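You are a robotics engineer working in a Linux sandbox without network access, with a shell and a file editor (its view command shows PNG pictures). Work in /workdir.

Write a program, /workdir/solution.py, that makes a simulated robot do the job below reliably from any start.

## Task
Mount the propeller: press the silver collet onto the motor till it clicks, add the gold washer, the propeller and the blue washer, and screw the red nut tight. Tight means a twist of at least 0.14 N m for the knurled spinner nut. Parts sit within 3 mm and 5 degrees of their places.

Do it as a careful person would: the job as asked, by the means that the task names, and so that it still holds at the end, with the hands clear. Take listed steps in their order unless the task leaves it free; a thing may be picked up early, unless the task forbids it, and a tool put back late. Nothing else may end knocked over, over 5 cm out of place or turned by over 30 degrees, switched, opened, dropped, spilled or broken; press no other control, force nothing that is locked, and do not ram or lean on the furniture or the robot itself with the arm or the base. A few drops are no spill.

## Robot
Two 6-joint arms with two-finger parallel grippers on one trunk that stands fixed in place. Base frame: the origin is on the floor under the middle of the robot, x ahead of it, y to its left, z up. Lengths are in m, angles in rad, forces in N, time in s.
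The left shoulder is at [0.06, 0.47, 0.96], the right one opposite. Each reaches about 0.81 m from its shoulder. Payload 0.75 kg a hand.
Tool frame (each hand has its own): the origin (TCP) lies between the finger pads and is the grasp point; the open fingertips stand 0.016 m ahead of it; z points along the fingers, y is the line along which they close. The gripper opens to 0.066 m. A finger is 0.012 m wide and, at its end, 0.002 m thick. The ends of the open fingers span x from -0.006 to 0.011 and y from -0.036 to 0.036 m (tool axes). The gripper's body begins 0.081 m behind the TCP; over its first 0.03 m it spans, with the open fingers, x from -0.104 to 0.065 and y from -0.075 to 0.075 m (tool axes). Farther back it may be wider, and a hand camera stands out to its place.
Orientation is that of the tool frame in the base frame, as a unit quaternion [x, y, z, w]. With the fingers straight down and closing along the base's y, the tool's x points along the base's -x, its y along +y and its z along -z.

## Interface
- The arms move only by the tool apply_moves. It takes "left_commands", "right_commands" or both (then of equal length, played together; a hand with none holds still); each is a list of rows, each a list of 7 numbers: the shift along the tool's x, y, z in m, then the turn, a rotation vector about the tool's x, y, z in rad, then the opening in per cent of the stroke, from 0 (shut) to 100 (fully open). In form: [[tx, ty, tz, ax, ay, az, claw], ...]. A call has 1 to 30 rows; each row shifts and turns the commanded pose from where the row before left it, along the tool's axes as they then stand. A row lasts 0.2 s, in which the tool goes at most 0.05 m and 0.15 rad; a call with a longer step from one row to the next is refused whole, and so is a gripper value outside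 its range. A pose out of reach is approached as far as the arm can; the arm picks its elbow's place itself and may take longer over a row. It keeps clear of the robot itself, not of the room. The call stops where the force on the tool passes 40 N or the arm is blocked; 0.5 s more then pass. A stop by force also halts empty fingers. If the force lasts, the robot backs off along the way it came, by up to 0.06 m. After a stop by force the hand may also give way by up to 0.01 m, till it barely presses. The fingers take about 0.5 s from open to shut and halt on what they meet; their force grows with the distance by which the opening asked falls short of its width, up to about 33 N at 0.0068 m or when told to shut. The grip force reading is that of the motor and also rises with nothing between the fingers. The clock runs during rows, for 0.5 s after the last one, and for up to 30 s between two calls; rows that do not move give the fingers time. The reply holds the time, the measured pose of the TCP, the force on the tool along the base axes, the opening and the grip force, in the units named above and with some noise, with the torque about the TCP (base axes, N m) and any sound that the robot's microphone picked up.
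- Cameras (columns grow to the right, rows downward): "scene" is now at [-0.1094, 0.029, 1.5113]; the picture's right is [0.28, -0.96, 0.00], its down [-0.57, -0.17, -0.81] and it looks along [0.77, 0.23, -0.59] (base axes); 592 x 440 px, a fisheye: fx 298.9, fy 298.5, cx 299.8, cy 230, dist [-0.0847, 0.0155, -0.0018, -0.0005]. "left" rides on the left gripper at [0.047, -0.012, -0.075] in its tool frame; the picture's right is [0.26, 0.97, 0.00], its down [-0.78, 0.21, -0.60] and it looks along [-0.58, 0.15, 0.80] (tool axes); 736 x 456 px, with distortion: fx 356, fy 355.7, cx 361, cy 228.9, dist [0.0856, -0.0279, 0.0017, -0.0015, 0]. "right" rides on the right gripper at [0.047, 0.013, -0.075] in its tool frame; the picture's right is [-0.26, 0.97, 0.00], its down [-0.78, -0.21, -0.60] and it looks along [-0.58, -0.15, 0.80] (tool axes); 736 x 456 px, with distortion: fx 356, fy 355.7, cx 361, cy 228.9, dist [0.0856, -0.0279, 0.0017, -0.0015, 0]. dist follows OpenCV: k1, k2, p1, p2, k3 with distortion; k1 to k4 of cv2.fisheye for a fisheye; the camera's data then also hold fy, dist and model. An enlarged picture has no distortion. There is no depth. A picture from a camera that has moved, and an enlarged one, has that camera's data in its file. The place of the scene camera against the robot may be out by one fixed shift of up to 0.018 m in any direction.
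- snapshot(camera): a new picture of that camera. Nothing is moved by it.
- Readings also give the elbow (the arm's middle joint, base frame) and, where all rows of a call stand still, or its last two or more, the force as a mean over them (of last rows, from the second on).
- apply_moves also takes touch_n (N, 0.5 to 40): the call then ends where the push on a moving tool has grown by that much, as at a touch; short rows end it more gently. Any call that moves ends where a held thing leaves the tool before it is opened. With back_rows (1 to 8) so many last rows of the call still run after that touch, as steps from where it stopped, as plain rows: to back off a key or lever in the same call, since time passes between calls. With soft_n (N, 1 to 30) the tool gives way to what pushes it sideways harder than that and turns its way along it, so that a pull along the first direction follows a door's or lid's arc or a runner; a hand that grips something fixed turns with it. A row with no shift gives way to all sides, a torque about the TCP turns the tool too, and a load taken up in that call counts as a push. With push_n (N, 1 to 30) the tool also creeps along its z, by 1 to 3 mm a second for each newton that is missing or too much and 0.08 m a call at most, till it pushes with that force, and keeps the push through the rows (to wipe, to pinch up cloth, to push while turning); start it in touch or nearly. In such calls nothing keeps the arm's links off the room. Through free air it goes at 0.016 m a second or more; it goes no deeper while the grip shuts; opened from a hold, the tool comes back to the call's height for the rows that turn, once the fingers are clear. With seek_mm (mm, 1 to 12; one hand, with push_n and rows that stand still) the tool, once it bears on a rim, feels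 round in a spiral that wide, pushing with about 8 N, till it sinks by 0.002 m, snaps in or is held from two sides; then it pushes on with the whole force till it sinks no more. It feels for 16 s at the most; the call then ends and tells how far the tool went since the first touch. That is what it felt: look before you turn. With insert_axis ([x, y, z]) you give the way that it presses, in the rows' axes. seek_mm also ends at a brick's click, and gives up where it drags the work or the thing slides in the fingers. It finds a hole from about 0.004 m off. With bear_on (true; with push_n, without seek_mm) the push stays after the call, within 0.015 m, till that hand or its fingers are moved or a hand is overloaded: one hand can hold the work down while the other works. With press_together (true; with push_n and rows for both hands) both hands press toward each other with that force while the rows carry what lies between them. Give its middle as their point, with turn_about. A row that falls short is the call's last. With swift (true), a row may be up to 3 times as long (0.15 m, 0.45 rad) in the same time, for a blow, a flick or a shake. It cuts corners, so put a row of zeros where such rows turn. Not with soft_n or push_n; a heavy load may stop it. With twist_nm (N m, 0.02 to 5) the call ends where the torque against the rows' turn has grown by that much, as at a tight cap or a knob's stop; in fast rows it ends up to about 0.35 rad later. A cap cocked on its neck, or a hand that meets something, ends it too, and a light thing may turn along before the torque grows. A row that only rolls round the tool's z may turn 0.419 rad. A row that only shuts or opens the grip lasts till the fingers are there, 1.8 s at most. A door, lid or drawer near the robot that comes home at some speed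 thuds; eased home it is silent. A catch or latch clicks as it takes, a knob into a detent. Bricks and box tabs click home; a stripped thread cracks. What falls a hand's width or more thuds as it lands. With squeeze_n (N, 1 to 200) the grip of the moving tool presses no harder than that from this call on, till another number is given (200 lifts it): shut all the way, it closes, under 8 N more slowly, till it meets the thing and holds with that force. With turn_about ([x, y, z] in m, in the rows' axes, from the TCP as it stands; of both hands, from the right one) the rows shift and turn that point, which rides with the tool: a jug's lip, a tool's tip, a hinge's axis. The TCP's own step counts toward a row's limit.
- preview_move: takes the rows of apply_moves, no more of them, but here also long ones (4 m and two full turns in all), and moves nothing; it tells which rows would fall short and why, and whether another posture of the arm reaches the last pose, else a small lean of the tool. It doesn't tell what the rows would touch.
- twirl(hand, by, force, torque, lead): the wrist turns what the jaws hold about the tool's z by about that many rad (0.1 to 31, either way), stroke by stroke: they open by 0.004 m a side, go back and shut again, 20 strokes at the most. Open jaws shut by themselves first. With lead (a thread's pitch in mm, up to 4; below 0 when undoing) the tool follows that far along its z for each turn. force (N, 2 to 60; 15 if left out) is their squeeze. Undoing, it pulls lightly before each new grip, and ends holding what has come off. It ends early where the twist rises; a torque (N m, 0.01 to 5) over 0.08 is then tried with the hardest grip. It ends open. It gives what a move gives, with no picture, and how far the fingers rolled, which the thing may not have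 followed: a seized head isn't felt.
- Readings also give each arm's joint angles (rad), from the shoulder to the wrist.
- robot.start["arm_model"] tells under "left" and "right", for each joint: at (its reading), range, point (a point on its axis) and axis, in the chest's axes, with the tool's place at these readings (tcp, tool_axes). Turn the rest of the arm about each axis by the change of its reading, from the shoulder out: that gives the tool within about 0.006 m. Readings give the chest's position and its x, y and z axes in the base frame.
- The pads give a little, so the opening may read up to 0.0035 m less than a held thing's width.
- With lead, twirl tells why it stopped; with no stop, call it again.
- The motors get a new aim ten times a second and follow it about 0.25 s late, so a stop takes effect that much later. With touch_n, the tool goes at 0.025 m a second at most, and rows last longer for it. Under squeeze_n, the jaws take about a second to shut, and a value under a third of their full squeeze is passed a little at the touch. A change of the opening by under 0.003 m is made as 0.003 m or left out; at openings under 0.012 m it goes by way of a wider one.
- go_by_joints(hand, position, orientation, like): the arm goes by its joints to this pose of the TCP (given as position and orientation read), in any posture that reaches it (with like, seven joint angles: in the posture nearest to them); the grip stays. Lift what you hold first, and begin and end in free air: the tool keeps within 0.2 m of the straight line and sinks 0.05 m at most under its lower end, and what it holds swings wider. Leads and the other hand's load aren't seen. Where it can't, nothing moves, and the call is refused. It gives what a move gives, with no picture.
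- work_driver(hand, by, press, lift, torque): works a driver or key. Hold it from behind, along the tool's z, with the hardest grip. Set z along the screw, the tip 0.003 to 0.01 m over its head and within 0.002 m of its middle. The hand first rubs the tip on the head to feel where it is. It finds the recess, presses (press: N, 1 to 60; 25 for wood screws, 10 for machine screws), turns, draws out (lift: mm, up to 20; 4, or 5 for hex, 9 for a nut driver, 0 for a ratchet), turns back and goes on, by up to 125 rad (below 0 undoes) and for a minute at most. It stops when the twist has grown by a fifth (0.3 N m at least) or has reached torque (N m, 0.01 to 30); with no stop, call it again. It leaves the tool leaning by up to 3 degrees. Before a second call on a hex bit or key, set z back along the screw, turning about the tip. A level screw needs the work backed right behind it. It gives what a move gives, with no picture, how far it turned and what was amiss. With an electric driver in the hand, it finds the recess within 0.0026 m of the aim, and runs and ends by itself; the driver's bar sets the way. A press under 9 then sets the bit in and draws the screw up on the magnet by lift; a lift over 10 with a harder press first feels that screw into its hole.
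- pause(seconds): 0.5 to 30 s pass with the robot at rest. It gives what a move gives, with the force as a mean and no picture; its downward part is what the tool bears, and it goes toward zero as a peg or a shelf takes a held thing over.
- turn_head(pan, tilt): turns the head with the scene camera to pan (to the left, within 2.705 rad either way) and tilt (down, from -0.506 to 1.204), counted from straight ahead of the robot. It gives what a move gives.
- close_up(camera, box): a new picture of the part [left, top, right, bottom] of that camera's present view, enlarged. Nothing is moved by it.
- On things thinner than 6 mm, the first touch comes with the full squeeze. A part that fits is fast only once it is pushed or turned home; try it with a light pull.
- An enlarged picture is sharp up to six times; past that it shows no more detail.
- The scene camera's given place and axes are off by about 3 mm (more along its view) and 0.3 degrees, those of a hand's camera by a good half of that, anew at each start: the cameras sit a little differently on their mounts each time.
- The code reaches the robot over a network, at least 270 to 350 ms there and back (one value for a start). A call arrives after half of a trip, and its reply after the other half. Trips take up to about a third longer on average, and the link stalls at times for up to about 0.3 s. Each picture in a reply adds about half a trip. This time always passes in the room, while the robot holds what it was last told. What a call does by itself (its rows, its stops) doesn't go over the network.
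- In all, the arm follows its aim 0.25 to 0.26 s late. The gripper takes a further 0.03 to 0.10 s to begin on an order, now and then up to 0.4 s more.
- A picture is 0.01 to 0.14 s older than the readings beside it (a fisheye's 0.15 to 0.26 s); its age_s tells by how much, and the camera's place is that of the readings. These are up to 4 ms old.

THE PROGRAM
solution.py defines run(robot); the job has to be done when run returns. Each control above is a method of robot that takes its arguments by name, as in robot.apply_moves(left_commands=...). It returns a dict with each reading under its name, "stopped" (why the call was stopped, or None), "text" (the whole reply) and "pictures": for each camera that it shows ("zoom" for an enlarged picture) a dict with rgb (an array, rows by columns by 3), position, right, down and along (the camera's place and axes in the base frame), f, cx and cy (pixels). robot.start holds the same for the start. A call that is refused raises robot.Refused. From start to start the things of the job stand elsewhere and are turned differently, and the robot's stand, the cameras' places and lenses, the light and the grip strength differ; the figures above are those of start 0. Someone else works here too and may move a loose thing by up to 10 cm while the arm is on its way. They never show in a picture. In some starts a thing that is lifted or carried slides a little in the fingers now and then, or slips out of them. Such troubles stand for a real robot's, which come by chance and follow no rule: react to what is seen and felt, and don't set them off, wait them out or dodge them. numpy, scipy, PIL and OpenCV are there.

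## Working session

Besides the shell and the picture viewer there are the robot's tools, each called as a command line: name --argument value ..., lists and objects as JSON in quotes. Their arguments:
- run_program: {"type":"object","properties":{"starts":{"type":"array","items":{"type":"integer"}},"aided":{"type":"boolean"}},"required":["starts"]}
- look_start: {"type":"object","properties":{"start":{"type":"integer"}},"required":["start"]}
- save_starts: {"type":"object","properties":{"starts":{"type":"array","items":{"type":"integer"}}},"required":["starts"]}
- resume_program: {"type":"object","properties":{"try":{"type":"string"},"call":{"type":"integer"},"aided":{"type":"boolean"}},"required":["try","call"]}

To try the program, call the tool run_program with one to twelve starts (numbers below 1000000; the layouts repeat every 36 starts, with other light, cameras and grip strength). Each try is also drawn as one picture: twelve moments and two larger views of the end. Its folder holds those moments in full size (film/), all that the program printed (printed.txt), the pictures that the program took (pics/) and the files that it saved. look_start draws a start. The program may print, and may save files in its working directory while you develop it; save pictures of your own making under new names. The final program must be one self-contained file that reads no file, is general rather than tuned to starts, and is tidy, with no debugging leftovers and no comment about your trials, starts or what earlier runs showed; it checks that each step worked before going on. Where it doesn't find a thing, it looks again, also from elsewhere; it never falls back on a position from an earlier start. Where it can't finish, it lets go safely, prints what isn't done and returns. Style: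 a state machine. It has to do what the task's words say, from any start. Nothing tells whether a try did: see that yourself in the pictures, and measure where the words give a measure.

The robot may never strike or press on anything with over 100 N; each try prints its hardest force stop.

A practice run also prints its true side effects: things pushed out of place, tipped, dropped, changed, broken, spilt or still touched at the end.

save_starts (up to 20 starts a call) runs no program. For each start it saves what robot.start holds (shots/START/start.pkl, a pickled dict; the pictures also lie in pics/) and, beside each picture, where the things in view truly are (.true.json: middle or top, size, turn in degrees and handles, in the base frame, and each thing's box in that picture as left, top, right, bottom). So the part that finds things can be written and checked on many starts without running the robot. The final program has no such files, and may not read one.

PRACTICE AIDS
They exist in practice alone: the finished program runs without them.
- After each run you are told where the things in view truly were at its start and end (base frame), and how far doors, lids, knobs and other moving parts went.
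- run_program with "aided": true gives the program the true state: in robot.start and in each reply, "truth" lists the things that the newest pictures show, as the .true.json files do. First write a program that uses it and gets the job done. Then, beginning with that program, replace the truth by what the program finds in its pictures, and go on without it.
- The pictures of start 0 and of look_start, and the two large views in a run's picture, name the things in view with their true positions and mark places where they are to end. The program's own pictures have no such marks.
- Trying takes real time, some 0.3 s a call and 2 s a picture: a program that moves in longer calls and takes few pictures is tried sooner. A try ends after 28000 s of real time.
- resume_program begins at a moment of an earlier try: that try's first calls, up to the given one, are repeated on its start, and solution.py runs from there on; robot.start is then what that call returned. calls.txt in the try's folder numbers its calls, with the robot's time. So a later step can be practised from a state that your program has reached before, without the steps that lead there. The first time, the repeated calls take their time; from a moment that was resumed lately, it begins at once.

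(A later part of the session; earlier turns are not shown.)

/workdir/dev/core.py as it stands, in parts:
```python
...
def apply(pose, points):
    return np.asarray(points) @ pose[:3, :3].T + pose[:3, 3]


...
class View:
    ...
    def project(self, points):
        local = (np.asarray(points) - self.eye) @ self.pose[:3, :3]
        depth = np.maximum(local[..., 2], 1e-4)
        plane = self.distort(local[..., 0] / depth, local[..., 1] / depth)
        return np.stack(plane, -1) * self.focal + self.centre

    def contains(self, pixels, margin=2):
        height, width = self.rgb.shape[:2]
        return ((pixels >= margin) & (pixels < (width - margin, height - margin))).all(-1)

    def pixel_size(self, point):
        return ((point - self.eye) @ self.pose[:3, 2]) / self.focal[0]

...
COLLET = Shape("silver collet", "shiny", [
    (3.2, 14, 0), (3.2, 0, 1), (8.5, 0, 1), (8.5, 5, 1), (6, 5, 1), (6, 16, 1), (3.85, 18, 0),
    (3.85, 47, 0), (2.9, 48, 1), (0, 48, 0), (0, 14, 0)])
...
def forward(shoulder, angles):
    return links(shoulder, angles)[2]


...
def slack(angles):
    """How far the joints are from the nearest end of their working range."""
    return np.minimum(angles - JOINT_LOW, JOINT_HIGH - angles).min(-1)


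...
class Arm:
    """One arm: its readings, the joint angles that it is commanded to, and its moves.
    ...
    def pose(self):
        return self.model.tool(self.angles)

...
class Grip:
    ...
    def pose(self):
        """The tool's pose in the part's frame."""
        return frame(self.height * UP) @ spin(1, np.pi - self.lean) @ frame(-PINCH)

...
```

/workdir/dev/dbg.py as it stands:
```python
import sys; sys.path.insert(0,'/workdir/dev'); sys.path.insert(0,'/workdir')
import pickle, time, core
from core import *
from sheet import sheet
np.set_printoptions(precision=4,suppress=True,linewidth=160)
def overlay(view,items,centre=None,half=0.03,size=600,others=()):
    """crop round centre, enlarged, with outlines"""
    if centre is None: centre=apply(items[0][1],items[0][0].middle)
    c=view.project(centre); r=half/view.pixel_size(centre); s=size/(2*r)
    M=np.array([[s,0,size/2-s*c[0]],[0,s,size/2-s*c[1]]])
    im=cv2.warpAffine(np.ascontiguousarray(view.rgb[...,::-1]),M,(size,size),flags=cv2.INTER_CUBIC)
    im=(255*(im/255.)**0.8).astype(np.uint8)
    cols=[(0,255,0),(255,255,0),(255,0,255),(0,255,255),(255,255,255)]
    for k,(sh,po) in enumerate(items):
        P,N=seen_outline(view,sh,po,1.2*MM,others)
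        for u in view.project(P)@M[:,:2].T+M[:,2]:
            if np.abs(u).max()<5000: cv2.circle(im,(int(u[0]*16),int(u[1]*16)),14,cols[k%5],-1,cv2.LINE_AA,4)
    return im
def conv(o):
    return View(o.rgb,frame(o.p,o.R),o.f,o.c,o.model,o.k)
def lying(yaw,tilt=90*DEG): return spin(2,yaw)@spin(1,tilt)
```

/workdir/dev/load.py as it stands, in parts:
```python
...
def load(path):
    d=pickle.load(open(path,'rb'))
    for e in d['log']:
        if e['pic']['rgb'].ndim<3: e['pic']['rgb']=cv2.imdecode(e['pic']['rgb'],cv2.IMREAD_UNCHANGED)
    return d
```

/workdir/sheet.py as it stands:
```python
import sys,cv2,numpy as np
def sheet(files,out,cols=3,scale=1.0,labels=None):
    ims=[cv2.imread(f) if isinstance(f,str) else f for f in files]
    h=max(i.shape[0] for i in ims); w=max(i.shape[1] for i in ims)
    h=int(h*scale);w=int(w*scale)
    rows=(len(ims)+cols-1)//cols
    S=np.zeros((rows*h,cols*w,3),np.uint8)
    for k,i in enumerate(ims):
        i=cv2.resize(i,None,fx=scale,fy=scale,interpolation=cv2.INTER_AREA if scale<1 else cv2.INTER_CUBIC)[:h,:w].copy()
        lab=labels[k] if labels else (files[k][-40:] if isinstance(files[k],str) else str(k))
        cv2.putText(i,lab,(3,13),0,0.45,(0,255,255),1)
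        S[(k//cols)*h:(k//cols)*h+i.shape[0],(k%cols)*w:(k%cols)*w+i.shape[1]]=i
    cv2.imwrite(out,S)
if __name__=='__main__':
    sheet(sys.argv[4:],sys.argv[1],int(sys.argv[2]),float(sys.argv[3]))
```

```bash
cd /workdir/dev; python3 - <<'E'
import pickle,numpy as np
from core import *
np.set_printoptions(precision=2,suppress=True,linewidth=200)
for s in range(36):
    d=pickle.load(open(f'/workdir/shots/{s}/start.pkl','rb'))
    class R: start=d
    for h in('left','right'):
        a=Arm(R,h); q=np.array(d[h+'_joint angles']); 
        e=np.abs(np.abs(a.angles)-np.abs(q[[0,1,3,4,5,6]])).max()
        path=forward(a.shoulder,np.linspace(a.angles,a.home,20))
        if e>0.03 or slack(a.angles)<0 or path[:,2,3].min()<1.08: print(s,h,a.angles,q,slack(a.angles).round(2),a.pose[:3,3],path[:,2,3].min().round(3))
E
```

```text
0 left [-0.86  0.25  1.06 -0.    1.84 -0.86] [0.86 0.06 0.   1.25 0.   1.84 0.86] 0.14 [0.3  0.19 1.13] 1.12
0 right [ 1.07  0.72  0.37 -0.    2.07  1.07] [1.07 0.52 0.   0.56 0.   2.08 1.07] -0.09 [ 0.28 -0.06  1.13] 1.12
1 left [-0.87  0.31  0.99  0.    1.86 -0.87] [0.87 0.12 0.   1.18 0.   1.86 0.87] 0.12 [0.3  0.18 1.13] 1.12
1 right [ 1.05  0.53  0.68 -0.    1.95  1.05] [1.05 0.33 0.   0.87 0.   1.95 1.05] 0.03 [ 0.27 -0.1   1.13] 1.12
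2 left [-1.04  0.39  0.88  0.    1.89 -1.04] [1.04 0.2  0.   1.07 0.   1.89 1.04] 0.09 [0.26 0.12 1.13] 1.12
2 right [ 1.05  0.41  0.85 -0.    1.9   1.04] [1.04 0.22 0.   1.04 0.   1.9  1.04] 0.08 [ 0.26 -0.12  1.13] 1.12
3 left [ 0.04 -0.02  1.36  0.    1.81  0.03] [-0.04 -0.21  0.    1.56  0.    1.81 -0.04] 0.17 [0.34 0.48 1.13] 1.12
3 right [-0.   -0.14  1.39 -0.    1.9   0.  ] [-0.   -0.33  0.    1.59 -0.    1.9   0.  ] 0.08 [ 0.3  -0.47  1.16] 1.12
4 left [-0.52  0.13  1.21 -0.    1.82 -0.52] [ 0.53 -0.07  0.    1.4   0.    1.82  0.52] 0.16 [0.34 0.31 1.13] 1.12
4 right [ 0.   -0.14  1.39 -0.    1.9  -0.  ] [ 0.   -0.33  0.    1.59 -0.    1.9  -0.  ] 0.08 [ 0.3  -0.47  1.16] 1.12
5 left [-1.06  0.55  0.64 -0.    1.96 -1.05] [1.06 0.36 0.   0.84 0.   1.97 1.05] 0.02 [0.27 0.09 1.13] 1.12
5 right [ 1.05  0.52  0.69 -0.    1.95  1.05] [1.05 0.33 0.   0.89 0.   1.95 1.05] 0.03 [ 0.27 -0.1   1.13] 1.12
6 left [-0.86  0.2   1.02  0.    1.93 -0.85] [ 0.86  0.01  0.    1.22 -0.    1.93  0.85] 0.05 [0.28 0.21 1.16] 1.12
6 right [ 1.08  0.78  0.25 -0.    2.12  1.07] [1.07 0.59 0.   0.44 0.   2.13 1.07] -0.14 [ 0.28 -0.06  1.13] 1.12
7 left [-0.2   0.07  1.27 -0.    1.81 -0.2 ] [ 0.2  -0.12  0.    1.46  0.    1.81  0.2 ] 0.17 [0.37 0.41 1.13] 1.12
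7 right [-0.   -0.14  1.39 -0.    1.9   0.  ] [ 0.   -0.33  0.    1.59 -0.    1.9   0.  ] 0.08 [ 0.3  -0.47  1.16] 1.12
8 left [ 0.   -0.14  1.39  0.    1.9   0.  ] [-0.   -0.33  0.    1.59  0.    1.9  -0.  ] 0.08 [0.3  0.47 1.16] 1.12
8 right [ 0.86  0.17  1.17 -0.    1.82  0.86] [ 0.86 -0.03  0.    1.36  0.    1.82  0.85] 0.16 [ 0.28 -0.21  1.13] 1.12
9 left [-1.05  0.49  0.73  0.    1.93 -1.05] [1.05 0.29 0.   0.93 0.   1.93 1.04] 0.05 [0.27 0.1  1.13] 1.12
9 right [ 0.88  0.35  0.94 -0.    1.87  0.87] [ 0.88  0.15  0.    1.13 -0.    1.87  0.87] 0.11 [ 0.31 -0.17  1.13] 1.12
10 left [-0.62 -0.03  1.23  0.    1.96 -0.62] [ 0.62 -0.23  0.    1.42 -0.    1.96  0.62] 0.02 [0.28 0.31 1.18] 1.12
10 right [-0.   -0.14  1.39 -0.    1.9  -0.  ] [-0.   -0.33  0.    1.59 -0.    1.9  -0.  ] 0.08 [ 0.3  -0.47  1.16] 1.12
11 left [-0.   -0.14  1.39 -0.    1.9  -0.  ] [ 0.   -0.34  0.    1.59  0.    1.9   0.  ] 0.08 [0.3  0.47 1.16] 1.12
11 right [0.87 0.3  1.   0.   1.85 0.87] [0.87 0.11 0.   1.19 0.   1.86 0.87] 0.13 [ 0.3  -0.18  1.13] 1.12
12 left [-1.05  0.48  0.75 -0.    1.93 -1.05] [1.05 0.29 0.   0.94 0.   1.93 1.04] 0.05 [0.27 0.1  1.13] 1.12
12 right [ 1.05  0.52  0.68 -0.    1.95  1.05] [1.05 0.33 0.   0.88 0.   1.95 1.05] 0.03 [ 0.27 -0.1   1.13] 1.12
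13 left [-0.29  0.11  1.22  0.    1.82 -0.29] [ 0.29 -0.08  0.    1.42  0.    1.82  0.29] 0.16 [0.37 0.38 1.13] 1.12
13 right [-0.   -0.14  1.39 -0.    1.9   0.  ] [-0.   -0.33  0.    1.58 -0.    1.9   0.  ] 0.08 [ 0.3  -0.47  1.16] 1.12
14 left [ 0.   -0.14  1.39  0.    1.9   0.  ] [-0.   -0.33  0.    1.59  0.    1.9  -0.  ] 0.08 [0.3  0.47 1.16] 1.12
14 right [0.65 0.1  1.24 0.   1.81 0.65] [ 0.65 -0.09  0.    1.44  0.    1.81  0.65] 0.17 [ 0.31 -0.28  1.13] 1.12
15 left [-0.3  -0.08  1.34  0.    1.89 -0.3 ] [ 0.3  -0.27  0.    1.54  0.    1.89  0.3 ] 0.09 [0.31 0.39 1.16] 1.12
15 right [-0.   -0.14  1.39  0.    1.9   0.  ] [ 0.   -0.33  0.    1.59  0.    1.9   0.  ] 0.08 [ 0.3  -0.47  1.16] 1.12
16 left [-1.06  0.58  0.59 -0.    1.98 -1.05] [1.06 0.39 0.   0.79 0.   1.98 1.05] -0.0 [0.28 0.08 1.13] 1.12
16 right [ 0.86  0.22  0.98 -0.    1.96  0.86] [0.86 0.02 0.   1.18 0.   1.96 0.85] 0.02 [ 0.28 -0.21  1.17] 1.12
17 left [-1.05  0.46  0.78  0.    1.92 -1.05] [1.05 0.27 0.   0.97 0.   1.92 1.04] 0.06 [0.27 0.11 1.13] 1.12
17 right [ 1.05  0.46  0.79 -0.    1.92  1.05] [1.05 0.26 0.   0.98 0.   1.92 1.04] 0.06 [ 0.27 -0.11  1.13] 1.12
18 left [ 0.   -0.14  1.39 -0.    1.9   0.  ] [-0.   -0.34  0.    1.59  0.    1.9  -0.  ] 0.08 [0.3  0.47 1.16] 1.12
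18 right [ 0.87  0.28  1.03 -0.    1.85  0.86] [0.87 0.08 0.   1.22 0.   1.85 0.86] 0.13 [ 0.3  -0.19  1.13] 1.12
19 left [-1.04  0.39  0.88  0.    1.89 -1.04] [1.04 0.19 0.   1.08 0.   1.89 1.04] 0.09 [0.26 0.12 1.13] 1.12
19 right [1.05 0.47 0.76 0.   1.92 1.05] [1.05 0.27 0.   0.96 0.   1.92 1.04] 0.06 [ 0.27 -0.11  1.13] 1.12
20 left [-0.86  0.22  1.1  -0.    1.83 -0.86] [0.86 0.02 0.   1.3  0.   1.83 0.86] 0.15 [0.29 0.2  1.13] 1.12
20 right [1.06 0.6  0.56 0.   2.   1.06] [1.06 0.41 0.   0.75 0.   2.   1.06] -0.02 [ 0.28 -0.08  1.13] 1.12
21 left [-1.06  0.56  0.63 -0.    1.97 -1.05] [1.06 0.36 0.   0.82 0.   1.97 1.05] 0.01 [0.28 0.09 1.13] 1.12
21 right [ 0.87  0.26  1.05 -0.    1.84  0.86] [0.87 0.06 0.   1.25 0.   1.84 0.86] 0.14 [ 0.3  -0.19  1.13] 1.12
22 left [-0.86  0.16  1.17  0.    1.82 -0.85] [ 0.86 -0.04  0.    1.37  0.    1.82  0.85] 0.16 [0.28 0.22 1.13] 1.12
22 right [ 0.   -0.14  1.39  0.    1.9  -0.  ] [ 0.   -0.33  0.    1.59  0.    1.9  -0.  ] 0.08 [ 0.3  -0.47  1.16] 1.12
23 left [-0.86  0.21  1.12  0.    1.83 -0.86] [0.86 0.01 0.   1.31 0.   1.83 0.86] 0.15 [0.29 0.2  1.13] 1.12
23 right [-0.   -0.14  1.39  0.    1.9   0.  ] [ 0.   -0.33  0.    1.58  0.    1.9   0.  ] 0.08 [ 0.3  -0.47  1.16] 1.12
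24 left [-1.08  0.8   0.22 -0.    2.14 -1.07] [1.07 0.6  0.   0.41 0.   2.14 1.07] -0.16 [0.28 0.06 1.13] 1.12
24 right [ 0.88  0.34  0.95 -0.    1.86  0.87] [0.87 0.14 0.   1.15 0.   1.87 0.87] 0.12 [ 0.31 -0.17  1.13] 1.12
25 left [-1.06  0.6   0.57  0.    1.99 -1.06] [1.06 0.4  0.   0.76 0.   2.   1.06] -0.01 [0.28 0.08 1.13] 1.12
25 right [ 0.87  0.27  1.04 -0.    1.84  0.87] [0.87 0.07 0.   1.23 0.   1.85 0.86] 0.14 [ 0.3  -0.19  1.13] 1.12
26 left [-1.04  0.37  0.81  0.    1.97 -1.04] [1.04 0.18 0.   1.01 0.   1.97 1.04] 0.01 [0.26 0.14 1.16] 1.12
26 right [ 1.05  0.5   0.72 -0.    1.94  1.05] [1.05 0.31 0.   0.91 0.   1.94 1.05] 0.04 [ 0.27 -0.1   1.13] 1.12
27 left [-0.86  0.15  1.18  0.    1.82 -0.85] [ 0.85 -0.04  0.    1.37  0.    1.82  0.85] 0.16 [0.28 0.22 1.13] 1.12
27 right [1.07 0.73 0.35 0.   2.08 1.07] [1.07 0.53 0.   0.54 0.   2.09 1.07] -0.1 [ 0.28 -0.06  1.13] 1.12
28 left [-1.07  0.7   0.39  0.    2.06 -1.07] [1.07 0.51 0.   0.59 0.   2.06 1.06] -0.08 [0.28 0.07 1.13] 1.12
28 right [0.65 0.1  1.24 0.   1.81 0.65] [ 0.65 -0.1   0.    1.44  0.    1.81  0.65] 0.17 [ 0.31 -0.28  1.13] 1.12
29 left [-1.07  0.7   0.4   0.    2.06 -1.06] [1.07 0.5  0.   0.59 0.   2.06 1.06] -0.08 [0.28 0.07 1.13] 1.12
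29 right [ 0.86  0.21  1.12 -0.    1.83  0.86] [0.86 0.01 0.   1.31 0.   1.83 0.86] 0.15 [ 0.29 -0.2   1.13] 1.12
30 left [-0.86  0.21  1.12 -0.    1.83 -0.86] [0.86 0.01 0.   1.31 0.   1.83 0.86] 0.15 [0.29 0.2  1.13] 1.12
30 right [-0.   -0.14  1.39 -0.    1.9  -0.  ] [-0.   -0.33  0.    1.59 -0.    1.9  -0.  ] 0.08 [ 0.3  -0.47  1.16] 1.12
31 left [-1.05  0.43  0.83 -0.    1.9  -1.04] [1.04 0.23 0.   1.02 0.   1.9  1.04] 0.08 [0.26 0.12 1.13] 1.12
31 right [1.07 0.65 0.48 0.   2.03 1.06] [1.07 0.45 0.   0.68 0.   2.03 1.06] -0.05 [ 0.28 -0.07  1.13] 1.12
32 left [-0.86  0.19  1.14  0.    1.83 -0.86] [ 0.86 -0.    0.    1.33  0.    1.83  0.85] 0.15 [0.29 0.21 1.13] 1.12
32 right [1.06 0.59 0.59 0.   1.98 1.05] [1.06 0.39 0.   0.78 0.   1.99 1.05] -0.0 [ 0.28 -0.08  1.13] 1.12
33 left [-0.87  0.33  0.96  0.    1.87 -0.87] [ 0.87  0.14  0.    1.15 -0.    1.87  0.87] 0.11 [0.31 0.18 1.13] 1.12
33 right [ 1.05  0.51  0.71 -0.    1.94  1.05] [1.05 0.31 0.   0.91 0.   1.94 1.05] 0.04 [ 0.27 -0.1   1.13] 1.12
34 left [-1.08  0.8   0.22 -0.    2.14 -1.07] [1.07 0.6  0.   0.41 0.   2.14 1.07] -0.16 [0.28 0.06 1.13] 1.12
34 right [ 0.87  0.31  0.86 -0.    1.98  0.86] [ 0.87  0.12  0.    1.06 -0.    1.98  0.86] -0.0 [ 0.3  -0.19  1.17] 1.12
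35 left [-0.33  0.04  1.3   0.    1.81 -0.32] [ 0.33 -0.15  0.    1.5   0.    1.81  0.33] 0.17 [0.35 0.37 1.13] 1.12
35 right [-0.   -0.14  1.39 -0.    1.9  -0.  ] [-0.   -0.33  0.    1.58 -0.    1.9  -0.  ] 0.08 [ 0.3  -0.47  1.16] 1.12
```

```bash
cd /workdir/dev; python3 - <<'E'
import pickle
from dbg import *
ims=[]
for s in (10,6,7):
    W=pickle.load(open(f'world{s}.pkl','rb'))
    B,views,truth=pickle.load(open(f'prep{s}.pkl','rb'))
    p=W['loose']['silver collet']; m=apply(p,COLLET.middle)
    print(s,(m-W['motor'][:3,3])*1e3,p[:3,2],W['motor'][:3,3])
    vs=[v for v in B.tiles+views if v.contains(v.project(m),40)]
    for v in vs: v.hand=None
    vs=[vs[0]]+sorted(vs[1:],key=lambda v:v.pixel_size(m))[:2]
    ims+= [overlay(v,[(COLLET,p)],half=0.08,size=440) for v in (vs*3)[:3]]
sheet(ims,'/workdir/v/a.png',3,1.0,['']*9)
E
```

```text
10 [  5.6526 -45.9824  13.0423] [-0.9806  0.1958  0.0042] [0.449  0.2554 0.86  ]
6 [-124.0605 -107.9937    2.8822] [-0.4008  0.8979 -0.182 ] [0.4986 0.1533 0.86  ]
7 [-28.5068  62.4197   9.0714] [ 0.9286  0.2959 -0.2239] [0.4559 0.156  0.86  ]
```

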